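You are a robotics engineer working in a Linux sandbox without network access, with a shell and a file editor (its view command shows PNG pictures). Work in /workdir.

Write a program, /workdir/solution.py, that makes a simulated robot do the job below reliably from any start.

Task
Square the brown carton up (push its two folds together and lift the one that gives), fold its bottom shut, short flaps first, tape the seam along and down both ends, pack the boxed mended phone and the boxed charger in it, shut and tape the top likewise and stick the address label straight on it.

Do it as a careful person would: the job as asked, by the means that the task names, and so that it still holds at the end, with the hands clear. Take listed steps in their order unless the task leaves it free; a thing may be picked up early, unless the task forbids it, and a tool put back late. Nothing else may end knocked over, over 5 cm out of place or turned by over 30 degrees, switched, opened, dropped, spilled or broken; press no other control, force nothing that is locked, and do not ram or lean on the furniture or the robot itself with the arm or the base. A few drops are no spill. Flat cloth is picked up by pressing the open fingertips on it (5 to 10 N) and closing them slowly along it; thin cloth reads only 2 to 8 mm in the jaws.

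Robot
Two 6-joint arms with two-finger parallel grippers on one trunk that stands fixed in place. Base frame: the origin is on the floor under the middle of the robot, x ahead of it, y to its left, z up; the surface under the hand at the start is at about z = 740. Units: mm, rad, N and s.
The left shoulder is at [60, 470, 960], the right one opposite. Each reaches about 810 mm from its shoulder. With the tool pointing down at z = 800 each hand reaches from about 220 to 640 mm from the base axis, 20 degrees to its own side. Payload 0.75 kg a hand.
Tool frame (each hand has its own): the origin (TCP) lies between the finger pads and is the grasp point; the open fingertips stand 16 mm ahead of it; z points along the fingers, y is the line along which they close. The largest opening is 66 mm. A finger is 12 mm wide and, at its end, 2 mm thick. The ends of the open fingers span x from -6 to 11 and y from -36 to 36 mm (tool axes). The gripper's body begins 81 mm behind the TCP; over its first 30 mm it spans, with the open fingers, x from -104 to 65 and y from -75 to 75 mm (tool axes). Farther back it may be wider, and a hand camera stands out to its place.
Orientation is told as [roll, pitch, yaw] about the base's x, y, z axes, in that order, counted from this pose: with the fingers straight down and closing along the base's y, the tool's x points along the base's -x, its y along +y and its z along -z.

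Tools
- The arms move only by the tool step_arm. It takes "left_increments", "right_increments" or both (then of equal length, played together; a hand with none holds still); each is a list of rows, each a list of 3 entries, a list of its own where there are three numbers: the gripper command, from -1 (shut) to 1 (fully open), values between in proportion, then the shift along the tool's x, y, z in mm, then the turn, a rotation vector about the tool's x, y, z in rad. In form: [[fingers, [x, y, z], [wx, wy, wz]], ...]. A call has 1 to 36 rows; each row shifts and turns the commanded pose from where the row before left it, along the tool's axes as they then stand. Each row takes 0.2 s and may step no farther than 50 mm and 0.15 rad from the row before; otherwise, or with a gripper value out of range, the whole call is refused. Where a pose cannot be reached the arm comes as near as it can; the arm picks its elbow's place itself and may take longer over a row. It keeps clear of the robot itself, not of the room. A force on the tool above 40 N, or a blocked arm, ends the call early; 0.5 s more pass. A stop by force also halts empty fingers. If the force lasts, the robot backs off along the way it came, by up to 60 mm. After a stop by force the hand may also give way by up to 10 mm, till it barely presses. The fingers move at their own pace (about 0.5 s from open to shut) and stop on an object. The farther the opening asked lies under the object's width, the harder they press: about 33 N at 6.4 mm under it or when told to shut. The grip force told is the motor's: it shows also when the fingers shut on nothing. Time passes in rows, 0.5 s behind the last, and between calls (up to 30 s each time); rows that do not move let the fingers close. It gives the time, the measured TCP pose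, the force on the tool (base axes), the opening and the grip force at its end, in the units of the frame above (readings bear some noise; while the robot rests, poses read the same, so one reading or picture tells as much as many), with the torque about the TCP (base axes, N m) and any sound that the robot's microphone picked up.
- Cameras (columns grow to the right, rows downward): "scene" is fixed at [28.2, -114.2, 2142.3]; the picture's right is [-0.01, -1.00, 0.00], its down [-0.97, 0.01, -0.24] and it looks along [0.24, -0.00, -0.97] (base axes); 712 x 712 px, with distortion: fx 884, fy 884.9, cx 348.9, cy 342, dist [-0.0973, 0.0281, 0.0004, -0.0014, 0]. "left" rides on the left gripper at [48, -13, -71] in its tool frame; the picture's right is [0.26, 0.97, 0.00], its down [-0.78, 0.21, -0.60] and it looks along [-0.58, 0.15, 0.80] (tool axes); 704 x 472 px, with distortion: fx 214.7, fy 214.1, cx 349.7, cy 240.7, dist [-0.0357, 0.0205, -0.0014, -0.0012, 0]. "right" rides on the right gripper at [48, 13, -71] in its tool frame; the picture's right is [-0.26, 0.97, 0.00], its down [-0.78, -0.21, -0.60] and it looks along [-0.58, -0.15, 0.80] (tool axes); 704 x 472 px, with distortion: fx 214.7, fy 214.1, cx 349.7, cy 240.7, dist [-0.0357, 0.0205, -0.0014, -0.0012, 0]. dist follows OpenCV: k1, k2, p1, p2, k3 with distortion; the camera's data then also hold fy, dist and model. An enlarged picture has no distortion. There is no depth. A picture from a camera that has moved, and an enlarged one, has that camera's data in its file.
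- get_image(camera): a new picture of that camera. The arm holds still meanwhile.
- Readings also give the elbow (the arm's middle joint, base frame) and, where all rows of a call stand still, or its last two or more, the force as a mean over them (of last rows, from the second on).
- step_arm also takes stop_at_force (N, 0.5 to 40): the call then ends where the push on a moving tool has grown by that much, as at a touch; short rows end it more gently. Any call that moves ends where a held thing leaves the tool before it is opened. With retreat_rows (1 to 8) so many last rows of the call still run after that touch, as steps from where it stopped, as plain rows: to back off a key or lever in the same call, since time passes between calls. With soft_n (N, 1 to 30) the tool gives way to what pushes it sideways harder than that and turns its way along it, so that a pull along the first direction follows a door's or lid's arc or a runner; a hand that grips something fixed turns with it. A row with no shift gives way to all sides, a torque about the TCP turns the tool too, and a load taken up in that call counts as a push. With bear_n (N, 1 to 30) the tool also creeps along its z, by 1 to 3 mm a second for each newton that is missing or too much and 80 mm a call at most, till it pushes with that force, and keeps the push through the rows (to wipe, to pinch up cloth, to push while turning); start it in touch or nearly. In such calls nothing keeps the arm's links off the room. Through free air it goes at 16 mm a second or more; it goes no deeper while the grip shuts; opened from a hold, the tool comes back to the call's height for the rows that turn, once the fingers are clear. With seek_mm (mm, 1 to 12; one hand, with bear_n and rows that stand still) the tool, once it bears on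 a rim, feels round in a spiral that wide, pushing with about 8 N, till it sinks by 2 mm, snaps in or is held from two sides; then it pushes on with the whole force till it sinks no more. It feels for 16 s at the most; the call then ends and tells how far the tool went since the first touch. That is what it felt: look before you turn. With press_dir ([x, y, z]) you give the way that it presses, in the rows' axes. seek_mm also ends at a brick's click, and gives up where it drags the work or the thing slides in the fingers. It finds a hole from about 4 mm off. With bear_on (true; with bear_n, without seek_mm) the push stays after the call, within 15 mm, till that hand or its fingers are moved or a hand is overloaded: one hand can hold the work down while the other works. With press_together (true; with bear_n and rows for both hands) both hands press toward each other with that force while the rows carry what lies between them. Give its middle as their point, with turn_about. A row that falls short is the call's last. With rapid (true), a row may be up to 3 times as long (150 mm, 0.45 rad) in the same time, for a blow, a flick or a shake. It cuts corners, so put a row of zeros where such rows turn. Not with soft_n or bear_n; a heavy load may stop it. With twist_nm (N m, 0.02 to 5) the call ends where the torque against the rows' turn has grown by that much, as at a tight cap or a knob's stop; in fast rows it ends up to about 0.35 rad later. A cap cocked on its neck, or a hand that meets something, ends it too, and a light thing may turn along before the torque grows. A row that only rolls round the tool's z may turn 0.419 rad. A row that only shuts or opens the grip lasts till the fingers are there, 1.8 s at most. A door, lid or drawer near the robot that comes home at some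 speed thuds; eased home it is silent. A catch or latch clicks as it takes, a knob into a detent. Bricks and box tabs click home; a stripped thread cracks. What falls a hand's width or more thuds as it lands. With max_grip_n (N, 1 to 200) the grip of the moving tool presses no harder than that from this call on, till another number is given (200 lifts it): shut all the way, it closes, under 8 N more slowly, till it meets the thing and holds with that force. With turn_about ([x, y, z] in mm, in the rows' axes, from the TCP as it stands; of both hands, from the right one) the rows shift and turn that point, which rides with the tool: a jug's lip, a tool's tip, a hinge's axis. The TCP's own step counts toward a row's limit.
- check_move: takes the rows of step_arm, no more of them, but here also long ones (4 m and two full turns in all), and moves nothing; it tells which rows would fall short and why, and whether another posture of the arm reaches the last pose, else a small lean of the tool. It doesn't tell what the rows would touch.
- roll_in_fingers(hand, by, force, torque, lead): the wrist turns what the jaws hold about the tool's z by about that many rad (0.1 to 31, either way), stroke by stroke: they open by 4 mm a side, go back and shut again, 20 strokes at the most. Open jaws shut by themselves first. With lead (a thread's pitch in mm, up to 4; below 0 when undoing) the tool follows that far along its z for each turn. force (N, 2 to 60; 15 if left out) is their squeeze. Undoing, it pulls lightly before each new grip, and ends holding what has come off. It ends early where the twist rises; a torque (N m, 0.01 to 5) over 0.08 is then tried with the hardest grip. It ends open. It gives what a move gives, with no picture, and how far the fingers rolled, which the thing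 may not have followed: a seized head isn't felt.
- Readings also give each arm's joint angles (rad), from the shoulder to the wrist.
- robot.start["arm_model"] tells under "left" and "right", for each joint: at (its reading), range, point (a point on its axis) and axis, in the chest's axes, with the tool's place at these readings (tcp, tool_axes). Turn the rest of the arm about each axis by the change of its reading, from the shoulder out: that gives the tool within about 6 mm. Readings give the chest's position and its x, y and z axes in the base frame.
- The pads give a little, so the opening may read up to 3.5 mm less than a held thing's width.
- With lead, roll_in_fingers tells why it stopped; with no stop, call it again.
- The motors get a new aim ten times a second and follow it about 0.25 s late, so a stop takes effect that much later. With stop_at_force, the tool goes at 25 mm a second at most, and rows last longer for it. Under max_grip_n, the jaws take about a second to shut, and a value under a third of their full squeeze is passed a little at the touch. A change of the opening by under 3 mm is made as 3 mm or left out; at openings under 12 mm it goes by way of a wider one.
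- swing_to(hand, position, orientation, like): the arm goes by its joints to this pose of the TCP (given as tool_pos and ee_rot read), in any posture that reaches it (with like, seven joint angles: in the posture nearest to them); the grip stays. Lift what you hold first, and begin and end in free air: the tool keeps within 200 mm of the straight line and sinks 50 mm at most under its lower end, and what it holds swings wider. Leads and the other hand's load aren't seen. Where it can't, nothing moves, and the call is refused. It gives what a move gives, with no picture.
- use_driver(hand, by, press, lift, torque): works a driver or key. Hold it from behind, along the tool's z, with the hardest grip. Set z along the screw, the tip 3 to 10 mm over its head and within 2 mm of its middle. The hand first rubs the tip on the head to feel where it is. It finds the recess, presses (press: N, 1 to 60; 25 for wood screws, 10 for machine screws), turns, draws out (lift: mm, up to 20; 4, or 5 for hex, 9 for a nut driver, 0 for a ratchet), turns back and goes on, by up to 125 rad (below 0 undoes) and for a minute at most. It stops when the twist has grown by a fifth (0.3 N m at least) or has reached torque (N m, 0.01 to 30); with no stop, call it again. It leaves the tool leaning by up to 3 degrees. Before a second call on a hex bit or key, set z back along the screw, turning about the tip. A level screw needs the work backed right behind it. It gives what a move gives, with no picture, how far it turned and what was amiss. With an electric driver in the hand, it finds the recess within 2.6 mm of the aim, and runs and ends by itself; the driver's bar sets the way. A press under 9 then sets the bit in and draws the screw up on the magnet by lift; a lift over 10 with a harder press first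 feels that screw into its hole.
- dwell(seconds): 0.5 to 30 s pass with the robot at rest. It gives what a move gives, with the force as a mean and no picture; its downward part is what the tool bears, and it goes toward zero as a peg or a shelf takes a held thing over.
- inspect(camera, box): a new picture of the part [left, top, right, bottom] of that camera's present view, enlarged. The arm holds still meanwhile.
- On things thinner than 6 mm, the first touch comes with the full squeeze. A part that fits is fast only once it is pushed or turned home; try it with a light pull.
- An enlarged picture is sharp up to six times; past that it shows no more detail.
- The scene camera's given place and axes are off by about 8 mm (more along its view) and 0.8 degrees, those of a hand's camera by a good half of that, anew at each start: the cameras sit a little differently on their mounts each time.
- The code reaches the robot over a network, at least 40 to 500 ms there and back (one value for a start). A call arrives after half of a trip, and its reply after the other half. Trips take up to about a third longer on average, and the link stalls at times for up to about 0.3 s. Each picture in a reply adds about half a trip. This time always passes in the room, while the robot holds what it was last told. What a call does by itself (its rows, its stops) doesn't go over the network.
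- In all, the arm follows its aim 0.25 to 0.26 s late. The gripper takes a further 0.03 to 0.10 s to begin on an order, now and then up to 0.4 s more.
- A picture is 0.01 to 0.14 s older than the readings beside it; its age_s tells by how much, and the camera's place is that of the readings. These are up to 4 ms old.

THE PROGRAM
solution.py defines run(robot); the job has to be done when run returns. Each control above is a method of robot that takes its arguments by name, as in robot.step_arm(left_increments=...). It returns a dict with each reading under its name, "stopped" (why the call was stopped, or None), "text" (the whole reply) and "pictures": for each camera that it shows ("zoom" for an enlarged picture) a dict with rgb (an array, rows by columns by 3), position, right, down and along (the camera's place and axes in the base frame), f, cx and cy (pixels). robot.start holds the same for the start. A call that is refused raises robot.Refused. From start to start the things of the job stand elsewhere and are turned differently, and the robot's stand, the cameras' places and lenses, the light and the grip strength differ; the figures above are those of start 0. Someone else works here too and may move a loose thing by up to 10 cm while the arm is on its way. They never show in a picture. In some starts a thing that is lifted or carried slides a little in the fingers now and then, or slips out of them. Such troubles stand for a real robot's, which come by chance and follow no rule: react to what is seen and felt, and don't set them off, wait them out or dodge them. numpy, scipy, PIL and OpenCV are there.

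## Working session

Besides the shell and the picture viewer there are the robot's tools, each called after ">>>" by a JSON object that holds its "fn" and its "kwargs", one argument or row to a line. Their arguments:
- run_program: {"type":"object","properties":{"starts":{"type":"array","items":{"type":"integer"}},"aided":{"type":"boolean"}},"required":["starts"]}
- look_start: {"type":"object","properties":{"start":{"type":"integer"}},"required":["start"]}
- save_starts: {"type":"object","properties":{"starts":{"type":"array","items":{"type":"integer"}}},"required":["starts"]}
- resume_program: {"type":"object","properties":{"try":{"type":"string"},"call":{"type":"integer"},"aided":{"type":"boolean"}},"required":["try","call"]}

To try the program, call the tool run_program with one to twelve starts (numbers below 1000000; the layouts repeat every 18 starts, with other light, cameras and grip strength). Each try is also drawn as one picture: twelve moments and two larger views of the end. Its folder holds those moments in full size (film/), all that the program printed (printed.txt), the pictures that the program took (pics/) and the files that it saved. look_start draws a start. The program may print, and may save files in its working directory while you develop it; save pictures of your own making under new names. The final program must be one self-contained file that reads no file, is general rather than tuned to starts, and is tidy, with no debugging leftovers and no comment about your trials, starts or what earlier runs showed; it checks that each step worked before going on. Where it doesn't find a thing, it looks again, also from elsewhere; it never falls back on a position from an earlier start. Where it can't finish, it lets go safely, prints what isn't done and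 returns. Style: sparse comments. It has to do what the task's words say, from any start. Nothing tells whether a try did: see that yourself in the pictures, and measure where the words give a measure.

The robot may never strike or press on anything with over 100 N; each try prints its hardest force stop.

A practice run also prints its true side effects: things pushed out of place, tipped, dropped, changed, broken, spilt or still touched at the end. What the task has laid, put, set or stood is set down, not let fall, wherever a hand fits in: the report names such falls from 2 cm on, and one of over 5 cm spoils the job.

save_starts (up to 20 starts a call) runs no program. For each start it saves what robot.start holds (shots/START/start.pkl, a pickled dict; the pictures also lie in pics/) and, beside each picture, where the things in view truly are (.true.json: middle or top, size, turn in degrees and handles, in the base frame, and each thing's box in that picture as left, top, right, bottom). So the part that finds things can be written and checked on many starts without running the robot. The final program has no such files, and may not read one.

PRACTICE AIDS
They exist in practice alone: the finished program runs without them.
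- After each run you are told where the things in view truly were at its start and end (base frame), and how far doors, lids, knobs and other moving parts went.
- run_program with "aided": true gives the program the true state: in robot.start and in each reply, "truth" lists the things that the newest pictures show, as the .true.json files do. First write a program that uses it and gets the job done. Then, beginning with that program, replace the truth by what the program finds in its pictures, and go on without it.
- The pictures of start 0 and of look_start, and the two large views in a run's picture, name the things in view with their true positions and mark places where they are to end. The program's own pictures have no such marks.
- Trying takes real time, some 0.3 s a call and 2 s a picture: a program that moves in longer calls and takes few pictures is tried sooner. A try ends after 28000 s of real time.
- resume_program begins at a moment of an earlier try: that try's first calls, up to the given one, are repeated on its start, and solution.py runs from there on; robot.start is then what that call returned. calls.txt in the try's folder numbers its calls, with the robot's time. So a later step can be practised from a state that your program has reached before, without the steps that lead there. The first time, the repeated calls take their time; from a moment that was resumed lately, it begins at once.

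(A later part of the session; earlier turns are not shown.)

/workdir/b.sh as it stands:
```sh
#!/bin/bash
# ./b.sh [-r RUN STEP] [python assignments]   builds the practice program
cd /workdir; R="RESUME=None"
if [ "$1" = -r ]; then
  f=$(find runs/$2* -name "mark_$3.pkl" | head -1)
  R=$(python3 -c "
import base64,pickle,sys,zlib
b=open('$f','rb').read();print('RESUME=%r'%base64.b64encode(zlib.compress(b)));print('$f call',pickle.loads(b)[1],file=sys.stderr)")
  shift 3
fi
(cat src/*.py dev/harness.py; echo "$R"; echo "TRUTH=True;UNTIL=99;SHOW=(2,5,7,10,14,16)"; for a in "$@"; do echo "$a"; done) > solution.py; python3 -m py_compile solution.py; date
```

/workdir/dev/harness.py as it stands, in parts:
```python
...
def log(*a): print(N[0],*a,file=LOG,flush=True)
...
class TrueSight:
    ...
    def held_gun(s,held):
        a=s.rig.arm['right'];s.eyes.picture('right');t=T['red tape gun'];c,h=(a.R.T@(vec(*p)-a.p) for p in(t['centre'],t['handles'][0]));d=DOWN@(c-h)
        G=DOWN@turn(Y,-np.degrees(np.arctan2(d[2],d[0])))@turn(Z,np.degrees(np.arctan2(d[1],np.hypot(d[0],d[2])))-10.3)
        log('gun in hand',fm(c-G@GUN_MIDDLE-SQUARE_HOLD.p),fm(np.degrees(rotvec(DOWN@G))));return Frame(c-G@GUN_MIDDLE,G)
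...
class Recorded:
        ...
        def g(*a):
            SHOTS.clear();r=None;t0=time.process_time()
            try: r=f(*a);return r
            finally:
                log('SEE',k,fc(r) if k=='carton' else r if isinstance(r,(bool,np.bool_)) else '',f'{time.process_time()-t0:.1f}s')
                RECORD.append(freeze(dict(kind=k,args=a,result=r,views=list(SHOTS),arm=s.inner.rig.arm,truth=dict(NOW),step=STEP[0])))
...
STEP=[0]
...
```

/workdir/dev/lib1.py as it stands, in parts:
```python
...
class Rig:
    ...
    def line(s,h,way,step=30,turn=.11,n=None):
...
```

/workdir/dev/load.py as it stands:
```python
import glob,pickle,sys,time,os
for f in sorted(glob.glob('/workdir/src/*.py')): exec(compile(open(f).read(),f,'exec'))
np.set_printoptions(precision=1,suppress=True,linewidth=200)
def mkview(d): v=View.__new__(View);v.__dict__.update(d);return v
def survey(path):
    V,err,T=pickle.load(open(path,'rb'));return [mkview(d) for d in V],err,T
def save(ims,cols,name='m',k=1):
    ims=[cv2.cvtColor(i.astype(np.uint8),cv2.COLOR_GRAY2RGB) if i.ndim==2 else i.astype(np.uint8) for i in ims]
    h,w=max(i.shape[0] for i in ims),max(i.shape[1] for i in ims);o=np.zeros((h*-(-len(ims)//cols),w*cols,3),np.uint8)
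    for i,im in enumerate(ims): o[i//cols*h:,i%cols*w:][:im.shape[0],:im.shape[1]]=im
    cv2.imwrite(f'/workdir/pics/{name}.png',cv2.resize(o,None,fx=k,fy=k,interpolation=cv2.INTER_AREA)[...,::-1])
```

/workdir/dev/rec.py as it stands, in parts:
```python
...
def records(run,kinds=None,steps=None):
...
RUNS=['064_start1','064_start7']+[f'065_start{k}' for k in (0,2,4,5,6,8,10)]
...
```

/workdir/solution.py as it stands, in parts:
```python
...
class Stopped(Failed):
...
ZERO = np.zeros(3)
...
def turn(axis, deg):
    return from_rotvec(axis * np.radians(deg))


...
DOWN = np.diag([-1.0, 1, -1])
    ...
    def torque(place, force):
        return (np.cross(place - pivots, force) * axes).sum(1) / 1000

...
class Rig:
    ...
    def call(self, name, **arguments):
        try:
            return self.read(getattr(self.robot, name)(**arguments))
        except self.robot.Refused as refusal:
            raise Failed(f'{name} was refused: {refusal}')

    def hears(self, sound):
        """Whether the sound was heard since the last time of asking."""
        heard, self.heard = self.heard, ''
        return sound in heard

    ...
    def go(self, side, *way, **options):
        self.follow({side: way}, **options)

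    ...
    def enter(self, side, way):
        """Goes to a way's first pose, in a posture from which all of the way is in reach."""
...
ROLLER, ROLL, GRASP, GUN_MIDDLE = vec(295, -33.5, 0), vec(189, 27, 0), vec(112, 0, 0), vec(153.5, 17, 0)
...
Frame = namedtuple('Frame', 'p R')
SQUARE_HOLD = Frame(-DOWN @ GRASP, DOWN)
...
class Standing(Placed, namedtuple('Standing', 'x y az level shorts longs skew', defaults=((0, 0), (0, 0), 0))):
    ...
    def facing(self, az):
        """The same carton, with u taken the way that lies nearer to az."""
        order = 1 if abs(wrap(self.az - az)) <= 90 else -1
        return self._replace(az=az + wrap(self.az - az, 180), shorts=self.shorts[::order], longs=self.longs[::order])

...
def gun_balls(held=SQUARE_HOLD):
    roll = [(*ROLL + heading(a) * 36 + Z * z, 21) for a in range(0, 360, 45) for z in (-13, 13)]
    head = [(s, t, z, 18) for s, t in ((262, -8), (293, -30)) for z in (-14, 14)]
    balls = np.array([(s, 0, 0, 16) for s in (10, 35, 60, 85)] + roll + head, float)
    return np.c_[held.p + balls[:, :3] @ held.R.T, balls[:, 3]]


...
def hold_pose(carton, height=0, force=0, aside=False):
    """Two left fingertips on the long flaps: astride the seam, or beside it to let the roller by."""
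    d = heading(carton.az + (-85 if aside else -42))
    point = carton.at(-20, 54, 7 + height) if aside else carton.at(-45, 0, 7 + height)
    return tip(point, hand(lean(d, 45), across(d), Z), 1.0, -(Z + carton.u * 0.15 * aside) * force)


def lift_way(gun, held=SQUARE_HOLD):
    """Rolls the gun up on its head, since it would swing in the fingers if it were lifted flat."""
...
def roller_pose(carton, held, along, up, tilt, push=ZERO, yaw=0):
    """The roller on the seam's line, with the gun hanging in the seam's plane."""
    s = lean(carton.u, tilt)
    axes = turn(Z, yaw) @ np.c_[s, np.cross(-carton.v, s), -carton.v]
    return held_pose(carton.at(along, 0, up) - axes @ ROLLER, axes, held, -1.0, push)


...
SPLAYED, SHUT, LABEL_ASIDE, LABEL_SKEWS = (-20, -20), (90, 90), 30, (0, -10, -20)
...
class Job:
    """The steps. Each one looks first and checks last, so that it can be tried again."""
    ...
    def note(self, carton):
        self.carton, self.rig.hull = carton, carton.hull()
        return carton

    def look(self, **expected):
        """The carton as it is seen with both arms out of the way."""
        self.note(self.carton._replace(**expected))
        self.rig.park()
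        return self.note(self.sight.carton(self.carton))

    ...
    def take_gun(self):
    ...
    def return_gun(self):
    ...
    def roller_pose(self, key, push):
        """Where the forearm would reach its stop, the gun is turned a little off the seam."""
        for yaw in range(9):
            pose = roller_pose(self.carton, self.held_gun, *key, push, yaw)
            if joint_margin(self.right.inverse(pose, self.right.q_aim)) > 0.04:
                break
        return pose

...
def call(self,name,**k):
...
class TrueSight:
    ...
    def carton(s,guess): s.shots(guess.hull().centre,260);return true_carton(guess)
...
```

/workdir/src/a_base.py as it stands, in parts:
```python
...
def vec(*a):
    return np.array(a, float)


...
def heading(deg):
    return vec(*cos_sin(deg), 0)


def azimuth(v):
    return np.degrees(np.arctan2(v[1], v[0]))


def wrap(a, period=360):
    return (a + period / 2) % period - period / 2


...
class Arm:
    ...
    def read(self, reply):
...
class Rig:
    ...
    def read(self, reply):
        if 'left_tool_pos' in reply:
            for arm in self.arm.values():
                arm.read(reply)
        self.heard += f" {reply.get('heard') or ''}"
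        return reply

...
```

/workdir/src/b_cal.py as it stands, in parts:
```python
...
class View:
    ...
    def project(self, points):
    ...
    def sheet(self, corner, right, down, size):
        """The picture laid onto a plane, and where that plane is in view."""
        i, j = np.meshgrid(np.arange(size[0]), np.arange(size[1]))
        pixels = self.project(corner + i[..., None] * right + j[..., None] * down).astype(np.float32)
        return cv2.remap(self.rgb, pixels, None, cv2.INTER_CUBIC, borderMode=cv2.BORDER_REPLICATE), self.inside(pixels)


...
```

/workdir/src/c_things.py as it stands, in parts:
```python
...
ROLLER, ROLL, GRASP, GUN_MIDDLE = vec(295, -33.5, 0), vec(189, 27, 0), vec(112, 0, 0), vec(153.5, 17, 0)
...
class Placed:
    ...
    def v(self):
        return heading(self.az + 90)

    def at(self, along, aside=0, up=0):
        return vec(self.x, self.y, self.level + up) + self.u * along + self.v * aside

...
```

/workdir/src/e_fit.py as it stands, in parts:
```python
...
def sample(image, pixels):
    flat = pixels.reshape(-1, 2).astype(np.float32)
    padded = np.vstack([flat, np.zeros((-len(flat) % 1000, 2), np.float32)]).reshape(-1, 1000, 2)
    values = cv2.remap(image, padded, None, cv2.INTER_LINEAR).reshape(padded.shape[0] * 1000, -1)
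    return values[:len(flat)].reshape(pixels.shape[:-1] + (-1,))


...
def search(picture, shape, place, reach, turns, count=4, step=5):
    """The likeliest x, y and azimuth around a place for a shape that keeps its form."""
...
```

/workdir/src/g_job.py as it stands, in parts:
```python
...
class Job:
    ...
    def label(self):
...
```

```bash
cd /workdir
python3 - <<'E'
exec(open('/workdir/dev/rec.py').read())
np.set_printoptions(precision=2)
def tone(v,pts):
    t=sample(np.log(v.rgb.astype(np.float32)+15),v.project(np.array(pts)));r,g,b=np.median(t,0);return f'{(r+g+b)/3:.1f} {r-g:5.2f} {g-b:5.2f}'
grid=lambda p,R,a,b:[p+R@vec(i*a,j*b,0) for i in np.linspace(-1,1,7) for j in np.linspace(-1,1,7)]
print('table | carton | phone | charger | hub | roll | label | tape');ims=[]
for run in RUNS:
    R=records(run,['survey','taped','gun']);L=R[0]['result'];v=R[0]['views'][-1];g=L.gun;t=[r for r in R if r['kind']=='taped'][0];c=t['args'][0]
    gv=[r for r in R if r['kind']=='gun'][0];g=gv['result'];gv=gv['views'][0]
    print(' | '.join([tone(t['views'][0],grid(c.at(0,-130,-176),np.eye(3),30,5)),tone(t['views'][0],grid(c.at(0,50,4),np.eye(3),60,10))]+[tone(v,grid(b.centre+Z*b.half[2],b.R,*b.half[:2]*.7)) for b in (L.items['phone'],L.items['charger'])]+[tone(gv,grid(g.p+g.R@ROLL+Z*25,g.R,15,15)),tone(gv,[g.p+g.R@ROLL+Z*25+heading(a)*43 for a in range(0,360,20)]),tone(v,grid(L.label.p,L.label.R,40,30)),tone(t['views'][0],grid(c.at(0,0,4),np.eye(3),90,10))]))
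    if run in RUNS[2:5]:
        im,_=gv.sheet(g.p+g.R@vec(-20,100,22),g.R[:,0]*.5,-g.R[:,1]*.5,(700,330));im=im.copy()
        for s in range(0,330,50): cv2.line(im,(40+2*s,0),(40+2*s,12),(0,255,255))
        for tt in range(-50,100,25): cv2.line(im,(0,200-2*tt),(12,200-2*tt),(0,255,255))
        ims.append(im)
save(ims,2)
E
```

```text
table | carton | phone | charger | hub | roll | label | tape
5.1  0.17  0.24 | 4.9  0.26  0.36 | 4.7 -0.37 -0.44 | 5.1  0.20  1.08 | 4.7  0.82  0.12 | 4.8  0.42  0.64 | 5.5  0.05  0.06 | 4.8  0.40  0.57
5.1 -0.01  0.12 | 4.8  0.08  0.23 | 5.1 -0.25 -0.31 | 5.1  0.02  0.83 | 4.8  0.56 -0.04 | 4.8  0.21  0.39 | 5.5 -0.12 -0.01 | 4.8  0.21  0.37
5.0  0.11  0.23 | 4.8  0.20  0.33 | 4.7 -0.22 -0.34 | 4.9  0.17  1.09 | 4.7  0.65  0.07 | 4.8  0.34  0.41 | 5.4  0.02  0.05 | 4.9  0.29  0.35
4.9  0.17  0.33 | 4.8  0.18  0.34 | 4.8 -0.27 -0.32 | 5.0  0.14  1.09 | 4.6  0.79  0.10 | 4.7  0.35  0.62 | 5.5 -0.00  0.04 | 4.9  0.28  0.40
5.1  0.19  0.29 | 4.9  0.27  0.41 | 5.2 -0.02 -0.11 | 5.3  0.12  0.73 | 4.7  0.83  0.15 | 4.8  0.41  0.58 | 5.5  0.05  0.05 | 5.0  0.34  0.40
5.1  0.11  0.23 | 4.9  0.20  0.32 | 5.1 -0.14 -0.24 | 5.1  0.15  0.96 | 4.7  0.85  0.10 | 4.8  0.38  0.67 | 5.6  0.00  0.01 | 4.8  0.37  0.61
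4.8  0.22  0.32 | 4.8  0.23  0.33 | 4.9 -0.11 -0.24 | 5.0  0.18  0.96 | 4.6  0.79  0.10 | 4.7  0.38  0.56 | 5.5  0.03  0.06 | 4.8  0.31  0.38
5.1  0.11  0.29 | 4.8  0.20  0.37 | 4.6 -0.38 -0.37 | 5.0  0.16  1.13 | 4.7  0.83  0.15 | 4.8  0.37  0.71 | 5.5 -0.01  0.09 | 4.7  0.37  0.67
5.1  0.11  0.23 | 4.9  0.20  0.32 | 5.1 -0.12 -0.19 | 5.2  0.14  0.80 | 4.7  0.77  0.08 | 4.8  0.35  0.55 | 5.6  0.00  0.03 | 4.8  0.34  0.51
```

View /workdir/pics/m.png

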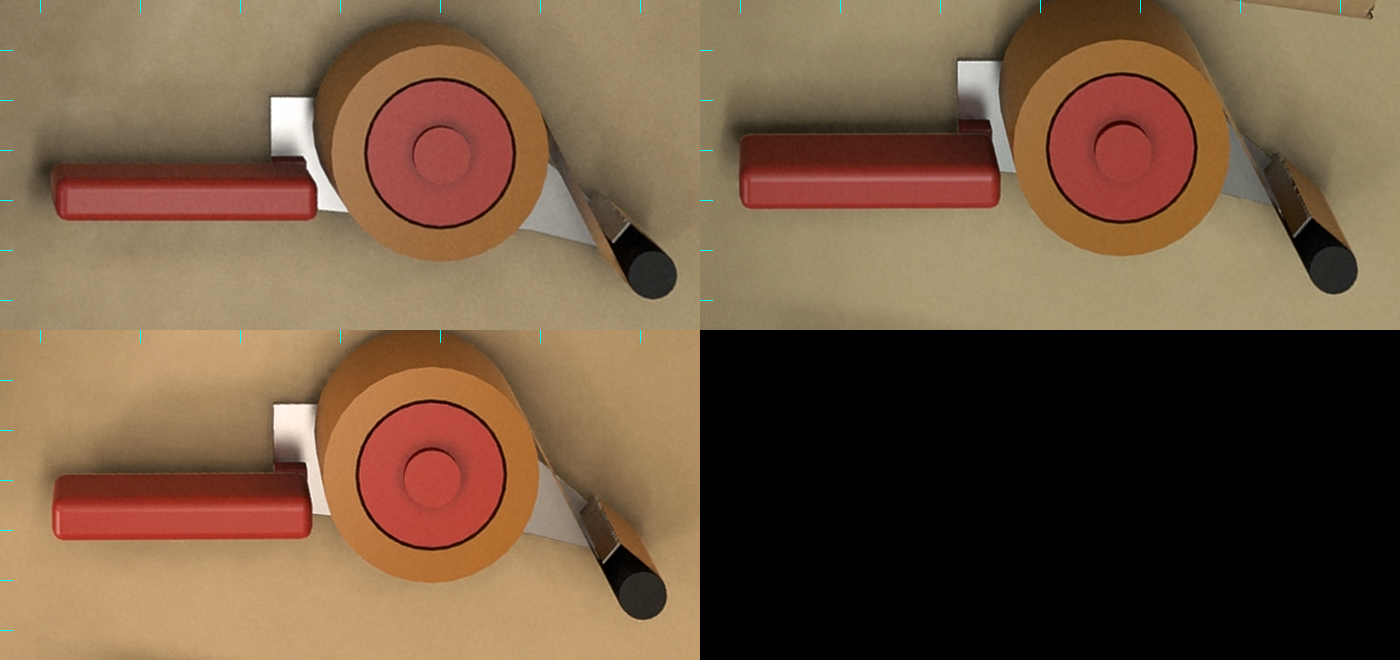

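```bash
cd /workdir && python3 - <<'E'
exec(open('/workdir/dev/rec.py').read())
ims=[]
for run in RUNS:
    R=records(run,['held_label','labelled','still_there','label'],[17]);d={r['kind']:r for r in R};h=d['held_label'];c=d['still_there']['args'][0];t=h['truth'].get('address label');a=h['arm']['left']
    e=d['labelled']['truth']['address label'];f=lambda p:(lambda q:vec(q@c.u,q@c.v,q[2]))(vec(*p)-c.at(0))
    print(run,'grip',round(azimuth(a.R[:,2])-c.az,1),'roll',round(np.degrees(a.R[2,0]),1),'hover',t and (f(t['centre']),round(wrap(t['yaw']+90-c.az,180),1),t['tilt'],t['size']),'end',round(wrap(e['yaw']+90-c.az,180),1))
    ims.append(h['views'][0].rgb[106:606,106:606])
save(ims[:8],4,k=.7)
E
```

```text
064_start1 grip -19.9 roll -0.3 hover (array([-8.9, 33.9, 50.5]), -3.0, 38, [76.0, 114.0, 0.0]) end -4.0
064_start7 grip -19.4 roll -0.6 hover (array([-11.1,  34.7,  49.5]), -2.0, 38, [76.0, 114.0, 0.0]) end -3.0
065_start0 grip -19.5 roll -0.4 hover (array([-10.5,  34.1,  52.5]), -1.0, 38, [76.0, 114.0, 0.0]) end -3.0
065_start2 grip -19.7 roll -0.2 hover (array([-8.9, 33.1, 52.5]), -2.0, 39, [76.0, 114.0, 0.0]) end -3.0
065_start4 grip -20.0 roll 0.1 hover (array([-9.9, 33.1, 50.5]), -2.0, 38, [76.0, 114.0, 0.0]) end -3.0
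065_start5 grip -20.2 roll -0.1 hover (array([-10.7,  30.3,  52.5]), -2.0, 38, [76.0, 114.0, 0.0]) end -4.0
065_start6 grip -19.8 roll -0.2 hover (array([-7. , 34.3, 52.5]), -2.0, 38, [76.0, 114.0, 0.0]) end -4.0
065_start8 grip -19.7 roll -0.2 hover (array([-10.3,  34.3,  54.5]), -1.0, 38, [76.0, 114.0, 0.0]) end -3.0
065_start10 grip -19.7 roll -0.1 hover (array([-7.7, 37. , 52.5]), -1.0, 38, [76.0, 114.0, 0.0]) end -1.0
```

View /workdir/pics/m.png

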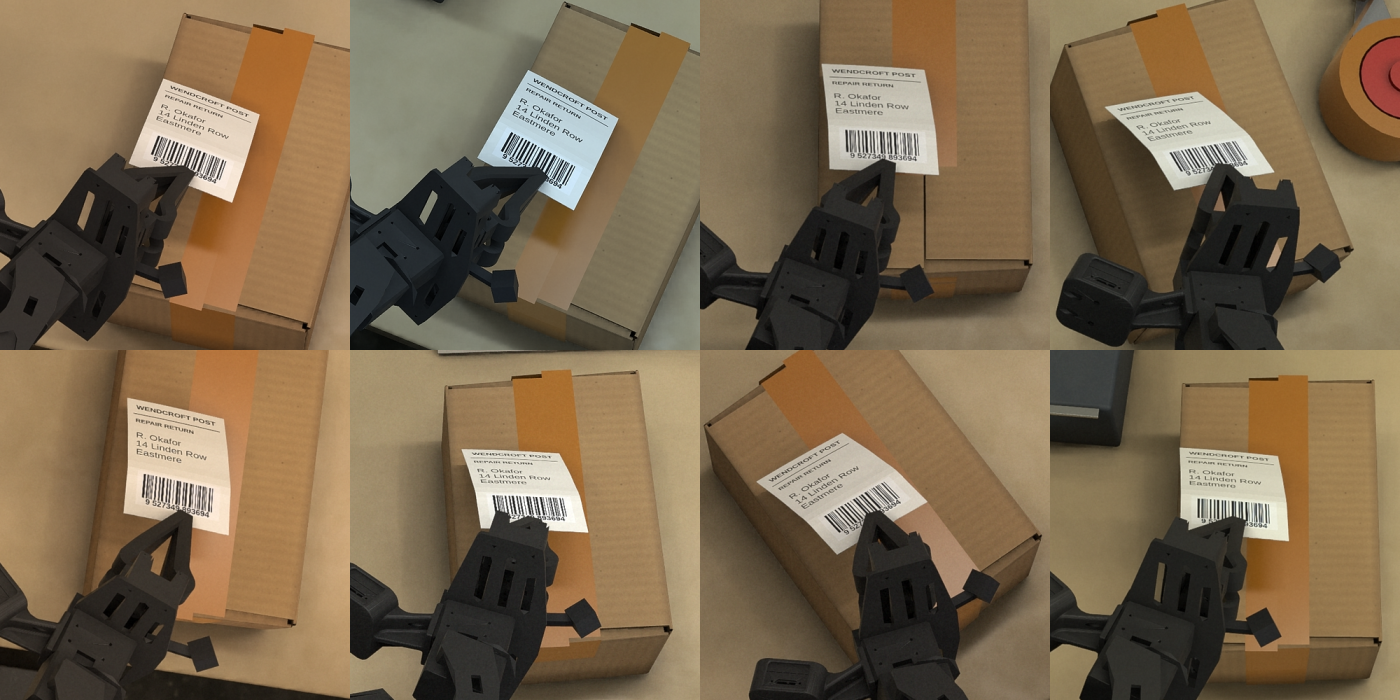

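```bash
cd /workdir
python3 - <<'E'
exec(open('/workdir/dev/rec.py').read())
ims=[]
for step in (7,16):
  for run in RUNS:
    r=records(run,['taped'],[step])[-1];c=r['args'][0]
    ims.append(r['views'][0].sheet(c.at(150,85,4),-c.v,-c.u,(170,310))[0])
save(ims,9)
E
grep -n -A45 "STEP 16" runs/065_start0/log.txt | tail -5 >/dev/null; awk '/STEP 16/{f=1} /STEP 17/{f=0} f' runs/065_start0/log.txt | sed -n '38,100p' | cut -c1-110
```

```text
491 step 4 t916 r[536 -160 1053] e[-1 -2 -2] F[7 1 1] Ty0.13 g21.8 rip 
492 step 4 t917 r[515 -158 1054] e[-0 -1 -3] F[8 2 0] Ty0.10 g21.8 rip 
493 step 4 t919 r[493 -158 1054] e[0 -2 -3] F[8 1 -0] Ty0.10 g21.8 rip 
494 step 4 t920 r[470 -156 1054] e[-0 -0 -3] F[7 1 -1] Ty0.10 g21.8 rip 
495 step 2 t921 r[458 -156 1054] e[-1 -1 -3] F[6 2 -2] Ty0.11 g21.8 rip 
496 step 25 t927 l[375 -88 862] e[-2 4 1] F[1 7 21] Ty0.02 g65.9  
497 step 4 t928 r[427 -156 1055] e[-1 -1 -3] F[6 1 -1] Ty0.06 g21.8 rip 
498 step 4 t929 r[395 -155 1055] e[-2 -1 -4] F[6 0 -1] Ty0.15 g21.8 rip 
499 step 4 t931 r[363 -155 1054] e[-4 -2 -5] F[5 1 -4] Ty0.04 g21.8 rip 
500 step 4 t932 r[333 -155 1054] e[-2 -3 -5] F[4 2 -2] Ty0.07 g21.8  
501 step 4 t934 r[302 -154 1052] e[-3 -3 -6] F[4 2 -4] Ty0.08 g21.8  
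502 step 4 t935 r[274 -155 1051] e[-3 -4 -6] F[5 2 -4] Ty0.09 g21.8  
503 step 3 t936 r[252 -154 1049] e[-6 -5 -8] F[5 2 -5] Ty0.21 g21.8  
504 step 4 t938 r[243 -154 1058] e[-3 -1 3] F[5 2 -5] Ty0.19 g21.8  
505 step 4 t939 r[223 -152 1052] e[-4 1 3] F[5 3 -7] Ty0.21 g21.8 snap 
506 step 4 t940 r[206 -154 1045] e[-3 -1 2] F[5 3 -7] Ty0.22 g21.8  
507 step 4 t942 r[187 -152 1038] e[-3 0 1] F[3 2 -6] Ty0.27 g21.8  
508 step 4 t943 r[168 -151 1031] e[-4 1 0] F[4 4 -7] Ty0.26 g21.8  
509 step 4 t945 r[153 -152 1016] e[-5 0 -3] F[0 -0 0] Ty0.31 g21.8  
510 step 4 t946 r[140 -152 1002] e[-4 -1 -4] F[0 -0 -0] Ty0.33 g21.8  
511 step 4 t947 r[127 -153 989] e[-3 -2 -3] F[0 0 0] Ty0.36 g21.8  
512 step 4 t949 r[114 -153 974] e[-3 -2 -3] F[0 1 0] Ty0.35 g21.8  
513 step 4 t950 r[101 -153 959] e[-3 -3 -4] F[0 2 0] Ty0.35 g21.8  
514 step 2 t951 r[100 -153 950] e[-3 -3 -4] F[2 -0 0] Ty0.38 g21.8  
515 gun in hand [-6 -1 -3] [-0 1 -0]
515 SEE held_gun  0.0s
516 step 4 t953 r[109 -151 939] e[-3 -0 -2] F[-2 -2 -0] Ty0.33 g21.8  
517 step 4 t954 r[122 -151 939] e[-3 1 -3] F[-6 -3 1] Ty0.57 g21.8 rip 
518 step 4 t955 r[131 -151 933] e[-3 1 -1] F[-6 -2 3] Ty0.56 g21.8  
519 step 3 t957 r[145 -150 930] e[-2 2 -1] F[-6 -3 2] Ty0.63 g21.8  
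520 step 3 t958 r[161 -152 943] e[-2 2 2] F[-4 -2 -11] Ty0.58 g21.8  
521 step 2 t959 r[172 -152 952] e[-1 2 3] F[-3 -1 -11] Ty0.51 g21.8  
522 step 2 t960 r[180 -153 958] e[-1 1 4] F[-4 -2 -9] Ty0.57 g21.8 snap 
523 step 4 t961 r[155 -154 969] e[-3 -2 -0] F[3 3 -10] Ty0.22 g21.8  
524 step 4 t962 r[148 -152 1007] e[-3 1 2] F[2 -2 -9] Ty0.28 g21.8  
525 step 4 t964 r[142 -151 1042] e[-1 2 2] F[1 0 -9] Ty0.29 g21.8  
526 step 6 t966 l[378 -92 899] e[1 0 -2] F[-1 1 -3] Ty-0.08 g65.9  
527 step 29 t972 l[228 568 1142] e[-1 -1 1] F[3 1 3] Ty-0.14 g65.9  
529 step 4 t974 r[254 -164 1091] e[-1 -1 -1] F[-5 -2 -4] Ty0.29 g21.8  
530 step 4 t976 r[354 -236 1116] e[-2 1 1] F[-5 -1 -3] Ty0.25 g21.8  
531 step 4 t977 r[415 -362 1115] e[-4 0 1] F[-5 1 -5] Ty0.15 g21.8  
533 gun in hand [-11 -2 -3] [-0 1 -2]
533 SEE held_gun  0.0s
534 step 4 t979 r[407 -377 1086] e[-4 1 -1] F[1 1 -2] Ty0.19 g21.8  
535 step 4 t981 r[388 -397 1040] e[-4 2 -2] F[1 0 -2] Ty0.29 g21.8  
536 step 4 t982 r[381 -417 988] e[-2 0 -3] F[-5 2 -3] Ty0.32 g21.8  
537 step 4 t983 r[378 -438 936] e[-4 -3 -5] F[-4 2 -3] Ty0.36 g21.8  
538 step 4 t985 r[385 -455 893] e[-4 -1 -4] F[-5 2 -2] Ty0.42 g21.8  
539 step 1 t986 r[389 -459 883] e[-3 -1 -4] F[-4 2 -2] Ty0.35 g21.8  
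540 step 16 t989 r[345 -492 767] e[1 -1 1] F[1 -1 8] Ty0.32 g21.8  
541 step 1 t991 r[346 -492 767] e[2 -2 1] F[-1 -0 -0] Ty-0.11 g65.9  
542 step 3 t992 r[345 -493 856] e[2 -2 -0] F[-0 0 -3] Ty-0.06 g65.9  
543 step 10 t995 r[225 -574 1142] e[-2 0 0] F[-0 0 -3] Ty-0.06 g65.9  
545 SEE carton S(397,-156,-1) z842 s[93 93] l[90 90] k-2.6 0.0s
546 SEE taped True 0.0s
546 DONE S(397,-156,-1) z842 s[93 93] l[90 90] k-2.6
```

View /workdir/pics/m.png

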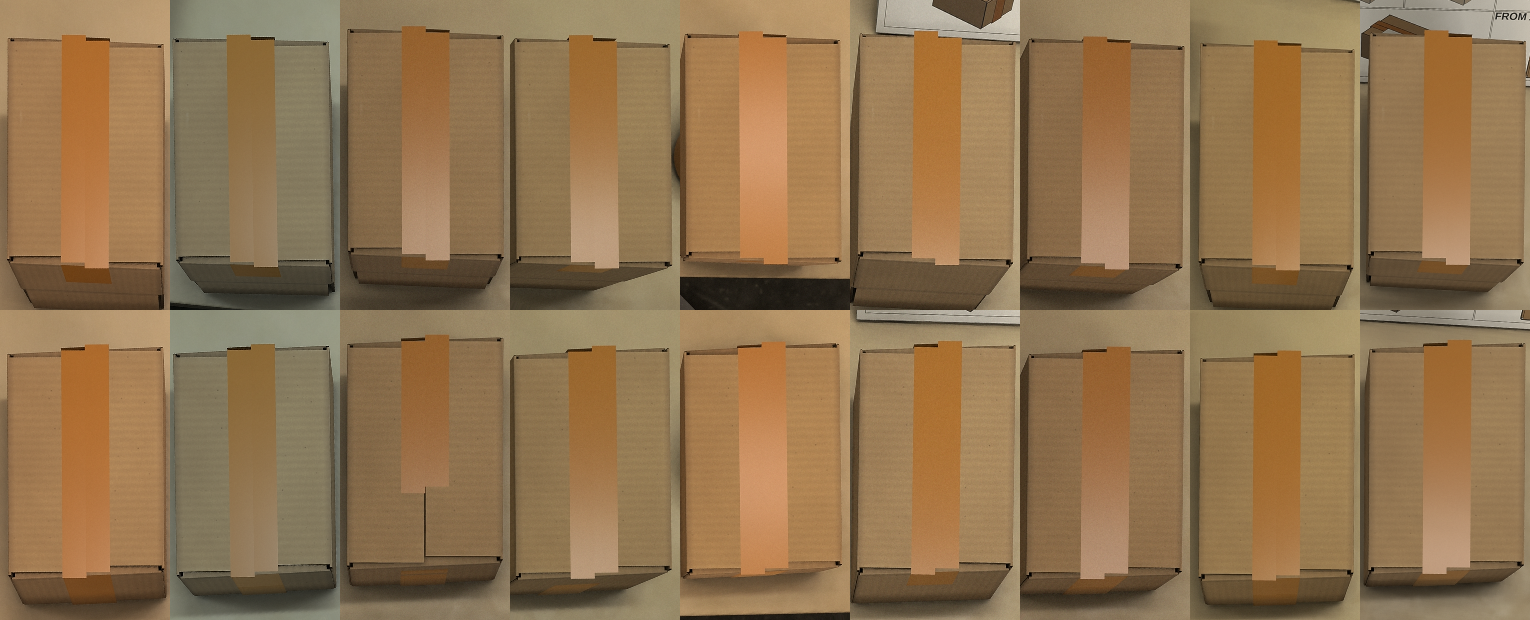

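```bash
cd /workdir && cat > dev/tapelog.py <<'E'
import re,sys,glob
for d in sys.argv[1:]:
  for run in sorted(glob.glob(f'/workdir/runs/{d}')):
    txt=open(run+'/log.txt').read()
    for step in (7,16):
        m=re.search(rf'STEP {step} .*?(?===== STEP|\Z)',txt,re.S)
        if not m: continue
        parts=re.split(r'SEE held_gun.*\n',m.group(0).split('FAILED')[-1] if 'SEE taped' in m.group(0).split('FAILED')[-1] else m.group(0))
        out=[]
        for k,ax in ((2,0),(3,2),(4,0)):
            if k>=len(parts): break
            rows=re.findall(r'r\[.*?\] e\[(.*?)\] F\[.*?\] Ty(\S+) g\S+ ?(.*)',parts[k])
            if k==4: rows=rows[:8]
            if k==3: rows=rows[:15]
            out.append(''.join(f"{int(e.split()[ax]):d}{'r' if 'rip' in h else ''}{'S' if 'snap' in h else ''} " for e,t,h in rows))
        print(run.split('start')[-1].rjust(2),step,'| '.join(out))
E
python3 dev/tapelog.py '064*' '065*'
```

```text
 1 7 -3 -1 6 7 6r 6r 5r 0 1 0 0 | 2 -3r -3r -3r -3r -3r -3r -3r -3r -3r -3r -3r -3r 1 2 | -2 -4r -2r -2 -1 -1 -2S -1 
 1 16 -4 1 4r 2rS 2r 2 2 1 1 | 2 -2r -2r -2r -2r -2 -2r -2r -2r -2r -2r -2r -2 0 0 | -2 -4r -4r -4rS -3 -3 -4S -3 
 7 7 -2 -1 0 2 0 0 -1 -1 -1 | 2 1 -1 -1 -4r -4r -3r -2 1 0 0 | 1 0r 0r 0r 1r 1r 1r 1r 
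 7 16 -2 0 4r 5 3rS 3 3r 0 0 0 0 | 0 -2r -2r -2r -2r -3r -2r -3r -3r -3r -3r -3r -3 0 0 | -3 -4r -3r -3 -2rS -2 -2 -1S 
 0 7 -2 -1 5 7 9 7r 7r 7r -1 -2 1 1 | 2 -2r -2r -2r -3r -3r -3r -3r -4r -4r -4r -5r -5r 3 4 | -3 -5r -3r -3 -1 -1 -2S -3 
 0 16 -2 1 6r 6 7 6rS 5r 5r -3 0 1 1 | 3 -2r -3r -3r -3r -3r -3r -4r -5r -5 -6 -6 -8 3 3S | -3 -3r -3 -2 -2 -1 -1S -3 
10 7 -1 2 6 6 8 7r 7r 7r -1 0 0 -1 | 1 -2r -3r -2r -3r -3r -2r -3r -3r -4r -4r -4r -4r 2 1 | -2 -3r -2r -1 -1 -1 -1S -2 
10 16 -3 1 4r 5 4rS 3r 3r 1 1 -1 0 | 1 -3r -3r -3r -3r -4 -3r -4r -4r -4r -4r -4r -5 1 0 | -3 -3r -2 -2r -2 -2 -2S -3 
 2 7 0 2 3 3 5 8 4 4r 4 -3 0 0 0 1 | 0 -2r -2r -2r -2r -2r -1r -1r -1r -1r -1r -1r 0r 2 1 | -3 -2r -1 0 0 0 -1S -2 
 2 16 -2 2 1 1 2 5r 2rS 2r 2 -5 -2 0 0 -1 | 0 -2r -2r -2r -2r -1 -1r -1r -1r 0r 0r 0r 0 0 1 | -4 -4 -2 0 0 0 -1 -1 
 4 7 -2 1 6 7 6 7 6r 6r 6r -3 0 0 1 1 | 2 -1r -2r -2r -2r -2r -1r -2r -2r -2r -2r -2r -3r 3 2 | -3 -3r -2 -1 -1 -1 -1S -2 
 4 16 -3 -1 3 3r 4 5r 4rS 3r 3r -5 -2 0 1 1 | 3 -2r -2r -3r -2r -3 -2r -3r -3r -2r -2r -3r -3 2 2 | -3 -4r -3r -2 -1 0 -1S -5 
 5 7 -1 0 4 4 5 7 3 3 3 -4 -1 0 1 0 | 2 -2r -2r -2r -2r -2r -2r -2 -3r -3r -3r -3r -3r 1 1 | -1 -2 -2 0 1 1 2 0 
 5 16 -3 0 2 3 3r 5 3rS 3r 3r -5 -2 0 1 0 | 1 -2r -2r -2r -2r -2r -2r -3r -3r -3r -3r -3r -3 1 1 | -3 -4r -3 -2 0 1 -1 0S 
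 6 7 -3 1 6 6 7 9 7r 6r 6r -1 1 0 0 0 | 2 -2r -2r -3r -3r -3 -2 -2r -2r -2r -2r -2r -2r 2 1 | -2 -4r -2r -1 0 0 -1S -2 
 6 16 -4 -2 3r 4 3 7 5rS 5r 5r -3 0 0 -1 -1 | 1 -2r -2r -2r -2r -2r -2r -2r -2r -2r -2r -2r -2r 1 1 | -2 -5r -5r -4rS -3 -2 -3S -4 
 8 7 -2 0 5 8 6r 6r 6r 0 0 1 1 | 0 -2r -2r -1r -1r -1r 0r 0r 1r 1r 1r 2r 2r 2 4 | -2 -3r -2r -2 -1 -1 -2S -1 
 8 16 0 0 5r 5 7 6rS 6r 5r -2 -2 -1 0 | -1 -3r -2r -2r -2r -2r -1r 0r 0r 0r 1r 1r 2r 2 3 | -3 -4r -4r -4rS -3 -2S -2 0 
```

```bash
cd /workdir && python3 - <<'E'
import re,glob
for run in sorted(glob.glob('/workdir/runs/06[45]*')):
    txt=open(run+'/log.txt').read()
    for step in (7,16):
        m=re.search(rf'STEP {step} .*?(?===== STEP|\Z)',txt,re.S)
        if not m: continue
        parts=re.split(r'SEE held_gun.*\n',m.group(0).split('FAILED')[-1])
        if len(parts)<5: continue
        rows=re.findall(r'r\[(.*?)\] e\[(.*?)\] F\[(.*?)\] Ty(\S+) g(\S+) ?(.*)',parts[2])[1:-4]
        x0=int(rows[0][0].split()[0]);print(run.split('start')[-1].rjust(2),step,' '.join(f"{int(p.split()[0])-x0}/{-float(t):.2f}/{g}{'r' if 'rip' in h else ''}" for p,e,F,t,g,h in rows))
E
awk '/STEP 7/{f=1} /STEP 8/{f=0} f' runs/065_start5/log.txt | grep -E "gun in|r\[" | sed -n '20,75p' | grep -A9 "gun in" | cut -c1-90 | tail -24
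```

```text
 1 7 0/0.02/21.8 -10/0.78/21.8 -23/0.82/22.6 -24/0.75/22.6r -24/0.71/22.6r -24/0.72/22.6r
 1 16 0/0.20/21.8 -13/0.79/22.0r -13/0.66/22.0r -13/0.55/22.0r
 7 7 0/-0.22/21.8 32/-0.20/21.8 46/-0.13/21.8 76/-0.18/21.8
 7 16 0/0.19/21.8 -12/0.71/22.0r -24/0.82/22.9 -25/0.73/22.9r -25/0.66/22.9 -25/0.61/22.9r
 0 7 0/-0.06/21.8 -11/0.63/21.8 -22/0.74/22.2 -34/0.79/23.0 -35/0.80/23.0r -36/0.78/23.0r -36/0.86/23.0r
 0 16 0/0.05/21.8 -11/0.69/21.8r -24/0.77/22.6 -36/0.85/23.4 -38/0.82/23.4r -38/0.82/23.4r -37/0.72/23.8r
10 7 0/0.11/21.6 -12/0.72/21.9 -24/0.77/22.7 -36/0.84/23.5 -36/0.83/23.5r -36/0.85/23.5r -35/0.62/23.5r
10 16 0/0.16/21.6 -13/0.71/21.9r -24/0.81/22.7 -25/0.71/22.7r -26/0.68/22.7r -25/0.65/22.7r
 2 7 0/0.02/21.8 -12/0.49/22.3 -25/0.55/23.2 -35/0.57/24.1 -45/0.66/25.1 -47/0.53/25.2 -49/0.62/25.2r -49/0.55/25.2 -32/0.14/24.4
 2 16 0/0.09/21.8 -13/0.53/22.6 -26/0.53/23.6 -37/0.59/24.4 -47/0.64/25.2r -50/0.64/25.3r -50/0.66/25.3r -50/0.56/25.3 -32/0.10/24.4
 4 7 0/-0.08/21.6 -11/0.64/21.9 -23/0.61/22.7 -36/0.65/23.5 -47/0.71/24.6 -50/0.73/24.6r -50/0.72/24.6r -50/0.80/24.6r -32/0.10/24.0
 4 16 0/-0.03/21.6 -13/0.58/22.1 -25/0.64/23.0r -36/0.74/24.0 -48/0.80/24.8r -49/0.68/24.6r -49/0.69/24.6r -49/0.66/24.6r -32/0.10/24.0
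 5 7 0/-0.08/21.8 -13/0.56/22.0 -25/0.55/22.9 -37/0.63/23.8 -47/0.67/24.6 -49/0.60/24.6 -50/0.56/24.6 -49/0.42/24.6 -33/0.07/23.8
 5 16 0/-0.04/21.8 -13/0.55/22.3 -25/0.56/22.9 -37/0.63/24.1r -48/0.73/24.9 -49/0.76/24.9r -49/0.72/24.9r -50/0.77/24.9r -32/0.09/24.1
 6 7 0/0.12/21.8 -11/0.59/22.0 -24/0.68/22.8 -35/0.74/23.5 -44/0.74/24.5 -48/0.77/24.5r -49/0.81/24.5r -48/0.54/24.5r -30/0.21/23.5
 6 16 0/0.04/21.8 -12/0.64/22.2r -23/0.71/23.0 -36/0.74/24.0 -45/0.81/24.5 -48/0.87/24.8r -47/0.82/24.8r -48/0.71/24.8r -29/0.21/24.0
 8 7 0/0.09/21.8 -11/0.69/22.2 -22/0.82/22.6 -23/0.80/22.6r -23/0.77/22.6r -24/0.77/22.9r
 8 16 0/-0.06/21.8 -14/0.64/21.8r -25/0.75/22.6 -36/0.82/23.3 -37/0.77/23.3r -37/0.86/23.3r -38/0.84/23.3r
229 step 3 t454 r[527 -132 1147] e[-0 1 2] F[0 -1 -8] Ty0.08 g21.8  
230 step 4 t456 r[518 -133 1135] e[1 0 -2] F[9 2 3] Ty0.14 g21.8 rip 
231 step 4 t457 r[496 -133 1136] e[1 0 -2] F[8 1 3] Ty0.12 g21.8 rip 
232 step 4 t458 r[474 -134 1136] e[1 0 -2] F[7 1 2] Ty0.09 g21.8 rip 
233 step 4 t460 r[451 -134 1136] e[1 1 -2] F[8 1 2] Ty0.14 g21.8 rip 
234 step 2 t461 r[440 -135 1136] e[1 1 -2] F[8 2 2] Ty0.12 g21.8 rip 
236 step 4 t467 r[412 -136 1137] e[1 1 -2] F[7 2 2] Ty0.04 g21.8 rip 
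237 step 4 t469 r[382 -136 1137] e[0 1 -2] F[6 2 3] Ty0.01 g21.8  
238 step 4 t470 r[353 -138 1137] e[2 0 -3] F[6 1 2] Ty-0.03 g21.8 rip 
--
254 gun in hand [-19 -1 -13] [0 8 0]
255 step 3 t492 r[87 -153 1017] e[-1 1 -5] F[-1 -5 -2] Ty0.39 g21.8  
256 step 4 t494 r[96 -148 1019] e[-2 4 -2] F[-4 -5 -1] Ty0.53 g22.0  
257 step 1 t494 r[99 -146 1020] e[-2 3 -2] F[-4 -4 -4] Ty0.63 g22.0  
258 step 4 t496 r[109 -143 1012] e[-0 4 -1] F[-5 -5 -1] Ty0.61 g22.3  
259 step 3 t497 r[123 -142 1010] e[1 3 -1] F[-4 -5 -2] Ty0.41 g22.3  
260 step 3 t498 r[139 -143 1026] e[1 2 3] F[-0 1 -10] Ty0.39 g22.3  
261 step 2 t499 r[150 -143 1034] e[2 1 4] F[0 1 -10] Ty0.39 g22.3  
262 step 2 t500 r[158 -142 1040] e[0 3 4] F[-1 0 -9] Ty0.41 g22.3  
263 step 2 t501 r[167 -142 1047] e[0 3 5] F[-4 -3 -5] Ty0.40 g22.3  
--
278 gun in hand [-21 3 -8] [-0 6 -3]
279 step 4 t524 r[399 -379 1092] e[-4 1 -2] F[1 0 -1] Ty0.23 g22.3  
280 step 4 t526 r[377 -400 1045] e[-6 1 -4] F[2 1 -2] Ty0.25 g22.3  
```

```bash
cd /workdir
cat > dev/x1.py <<'E'
def _steps(self):
    return [('x',lambda:experiment(self))]*8
Job.steps=_steps;Job.attempt=lambda s,f:f()
def experiment(job):
    global SQUARE_HOLD
    rig=job.rig;carton=job.note(job.look().facing(0));a=job.right
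    for s,deep,phi,aside in ((112,0,0,40),(112,8,0,40),(112,0,25,40),(104,0,-20,40),(112,6,12,0)):
        R=turn(Y,phi)@DOWN;SQUARE_HOLD=Frame(-R@vec(s,0,-deep),R);lift_way.__defaults__=gun_balls.__defaults__=(SQUARE_HOLD,)
        try:
            job.take_gun();job.held_gun=SQUARE_HOLD;a.point=SQUARE_HOLD.p+R@ROLLER
            if rig.arm['left'].aim.p[2]>1000:
                job.note(carton);rig.enter('left',[hold_pose(carton,58),hold_pose(carton)]);rig.go('left',hold_pose(carton,40),hold_pose(carton,0,17),step=8);job.note(carton._replace(longs=SHUT))
            c=carton._replace(y=carton.y-aside);P=lambda al,push=ZERO,up=-40:roller_pose(c,SQUARE_HOLD,al,up,8,push)
            rig.enter('right',[P(155,up=-20),P(130)]);rig.go('right',P(140),P(132),step=8);o=f'{s},{deep},{phi} grip{job.rig.call("dwell",seconds=.5)["right_gripper_force"]}:';rig.hears('rip')
            for al in range(126,70,-7):
                rig.go('right',P(al,-c.u*min(6,(132-al)/3)));o+=f' {(a.p+a.R@a.point-c.at(0))@c.u:.0f}/{-a.torque[1]:.2f}/{a.gap:.1f}'+'r'*rig.hears('rip')
                if a.gap>24.5: break
            print(o);rig.go('right',P(150),P(155,up=40),step=10)
        except Failed as e: print(s,deep,phi,e)
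        try:
            if job.held_gun:
                park=rig.park;rig.park=lambda *k:None;job.return_gun();rig.park=park
        except Failed as e: print('ret',e);return
E
./b.sh -r 065_start5 7 'UNTIL=8' 'SHOW=()'; cat dev/x1.py >> solution.py
```

```text
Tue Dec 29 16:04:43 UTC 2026runs/065_start5/mark_7.pkl call 187
```

>>> {"fn": "resume_program", "kwargs": {
  "try": "065_start5",
  "call": 187,
  "aided": true
}}

```text
start 5: the program ran to its end; ended at 694 s after 228 calls; force stops 0; side effects: ship carton back bottom is still touched; ship carton front bottom is still touched; picture: runs/066_start5/film.png
truly, at the start (base frame, mm): brown carton middle [355.0, -84.0, 742.0], turned -102.0 degrees; boxed mended phone middle [306.0, 251.0, 765.0], turned 176.0 degrees; brown carton inside top [311.0, -75.0, 818.0], turned -102.0 degrees; boxed charger middle [292.0, 110.0, 755.0], turned -80.0 degrees; address label middle [512.0, 115.0, 815.0], turned -79.0 degrees; label feeder middle [537.0, 120.0, 777.0], turned -79.0 degrees; brown carton left wall middle [362.0, -50.0, 748.0], turned to 2.0 degrees (shut 90.0, open 0.0); brown carton back wall middle [324.0, -231.0, 751.0], turned to 178.0 degrees (shut 90.0, open 0.0); brown carton front bottom flap middle [268.0, -66.0, 742.0], turned to 0.0 degrees (shut 90.0, open 0.0); brown carton left bottom flap middle [279.0, -32.0, 748.0], turned to 0.0 degrees (shut 90.0, open 0.0); brown carton back bottom flap middle [237.0, -212.0, 751.0], turned to 0.0 degrees (shut 90.0, open 0.0); brown carton left top flap middle [445.0, -68.0, 748.0], turned to 0.0 degrees (shut 90.0, open 0.0); brown carton front top flap middle [442.0, -103.0, 742.0], turned to 0.0 degrees (shut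 90.0, open 0.0); brown carton back top flap middle [411.0, -249.0, 751.0], turned to 0.0 degrees (shut 90.0, open 0.0); grey caddy middle [391.0, 440.0, 764.0], turned -90.0 degrees; red tape gun middle [394.0, -471.0, 769.0], turned 10.0 degrees
truly, at the end (base frame, mm): brown carton middle [381.0, -207.0, 866.0], turned 1.0 degrees; boxed mended phone middle [306.0, 251.0, 765.0], turned 176.0 degrees; boxed charger middle [447.0, 242.0, 755.0], turned -30.0 degrees; address label middle [512.0, 115.0, 815.0], turned -79.0 degrees; brown carton left bottom flap middle [309.0, -133.0, 911.0], turned to 93.4 degrees (shut 90.0, open 0.0); brown carton front bottom flap middle [380.0, -168.0, 917.0], turned to 90.4 degrees (shut 90.0, open 0.0); brown carton back bottom flap middle [385.0, -91.0, 917.0], turned to 90.4 degrees (shut 90.0, open 0.0); brown carton left wall middle [271.0, -132.0, 866.0], turned to 87.4 degrees (shut 90.0, open 0.0); red tape gun middle [392.0, -469.0, 769.0], turned 10.0 degrees; brown carton back wall middle [384.0, -53.0, 866.0], turned to 92.6 degrees (shut 90.0, open 0.0); brown carton right bottom flap middle [456.0, -126.0, 911.0], turned to 93.4 degrees (shut 90.0, open 0.0); brown carton left top flap middle [272.0, -132.0, 781.0], turned to 1.2 degrees (shut 90.0, open 0.0); brown carton right wall middle [495.0, -127.0, 866.0], turned to 87.4 degrees (shut 90.0, open 0.0); brown carton back top flap middle [384.0, -57.0, 778.0], turned to 5.5 degrees (shut 90.0, open 0.0); orange press pad middle [315.0, -654.0, 767.0], turned -90.0 degrees; brown carton front top flap middle [381.0, -207.0, 778.0], turned to -0.2 degrees (shut 90.0, open 0.0)
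truly, parts that move: brown carton left wall turns from 90 (shut) to 0 (open) degrees: 2 at the start, 2 to 135 on the way, 87.4 at the end; brown carton back wall turns from 90 (shut) to 0 (open) degrees: 178 at the start, 45 to 178 on the way, 92.6 at the end; brown carton front bottom flap turns from 90 (shut) to 0 (open) degrees: 0 at the start, -0.9 to 90.4 on the way, 90.4 at the end; brown carton left bottom flap turns from 90 (shut) to 0 (open) degrees: 0 at the start, 0 to 154.1 on the way, 93.4 at the end; brown carton back bottom flap turns from 90 (shut) to 0 (open) degrees: 0 at the start, 0 to 90.4 on the way, 90.4 at the end; brown carton left top flap turns from 90 (shut) to 0 (open) degrees: 0 at the start, 0 to 6.5 on the way, 1.2 at the end; brown carton front top flap turns from 90 (shut) to 0 (open) degrees: 0 at the start, -1.5 to 2.7 on the way, -0.2 at the end; brown carton back top flap turns from 90 (shut) to 0 (open) degrees: 0 at the start, -3.1 to 6.1 on the way, 5.5 at the end
112,0,0 grip23.4: 129/0.28/21.8 124/0.44/22.0 117/0.54/22.3 110/0.57/22.9 104/0.57/23.5 97/0.65/24.1 91/0.70/24.6
112,8,0 grip23.2: 128/0.12/22.3 122/0.40/22.0 117/0.54/22.3 110/0.55/22.9 103/0.59/23.5 98/0.63/23.8 90/0.67/24.6
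112,0,25 grip23.2: 128/0.17/22.0 123/0.50/22.0 116/0.62/22.3 108/0.62/22.9 103/0.68/23.5 96/0.69/24.4 90/0.80/25.2
104,0,-20 grip23.2: 126/0.13/21.8 122/0.44/22.0 115/0.53/22.3 109/0.54/22.6 102/0.57/23.2 96/0.55/23.8 90/0.60/24.4 85/0.65/24.9
112,6,12 grip22.7: 127/0.10/21.8 124/0.50/21.8 116/0.54/22.3 109/0.61/22.9r 103/0.60/23.5 97/0.65/24.1 91/0.69/24.6
calls 415 cpu 2
```

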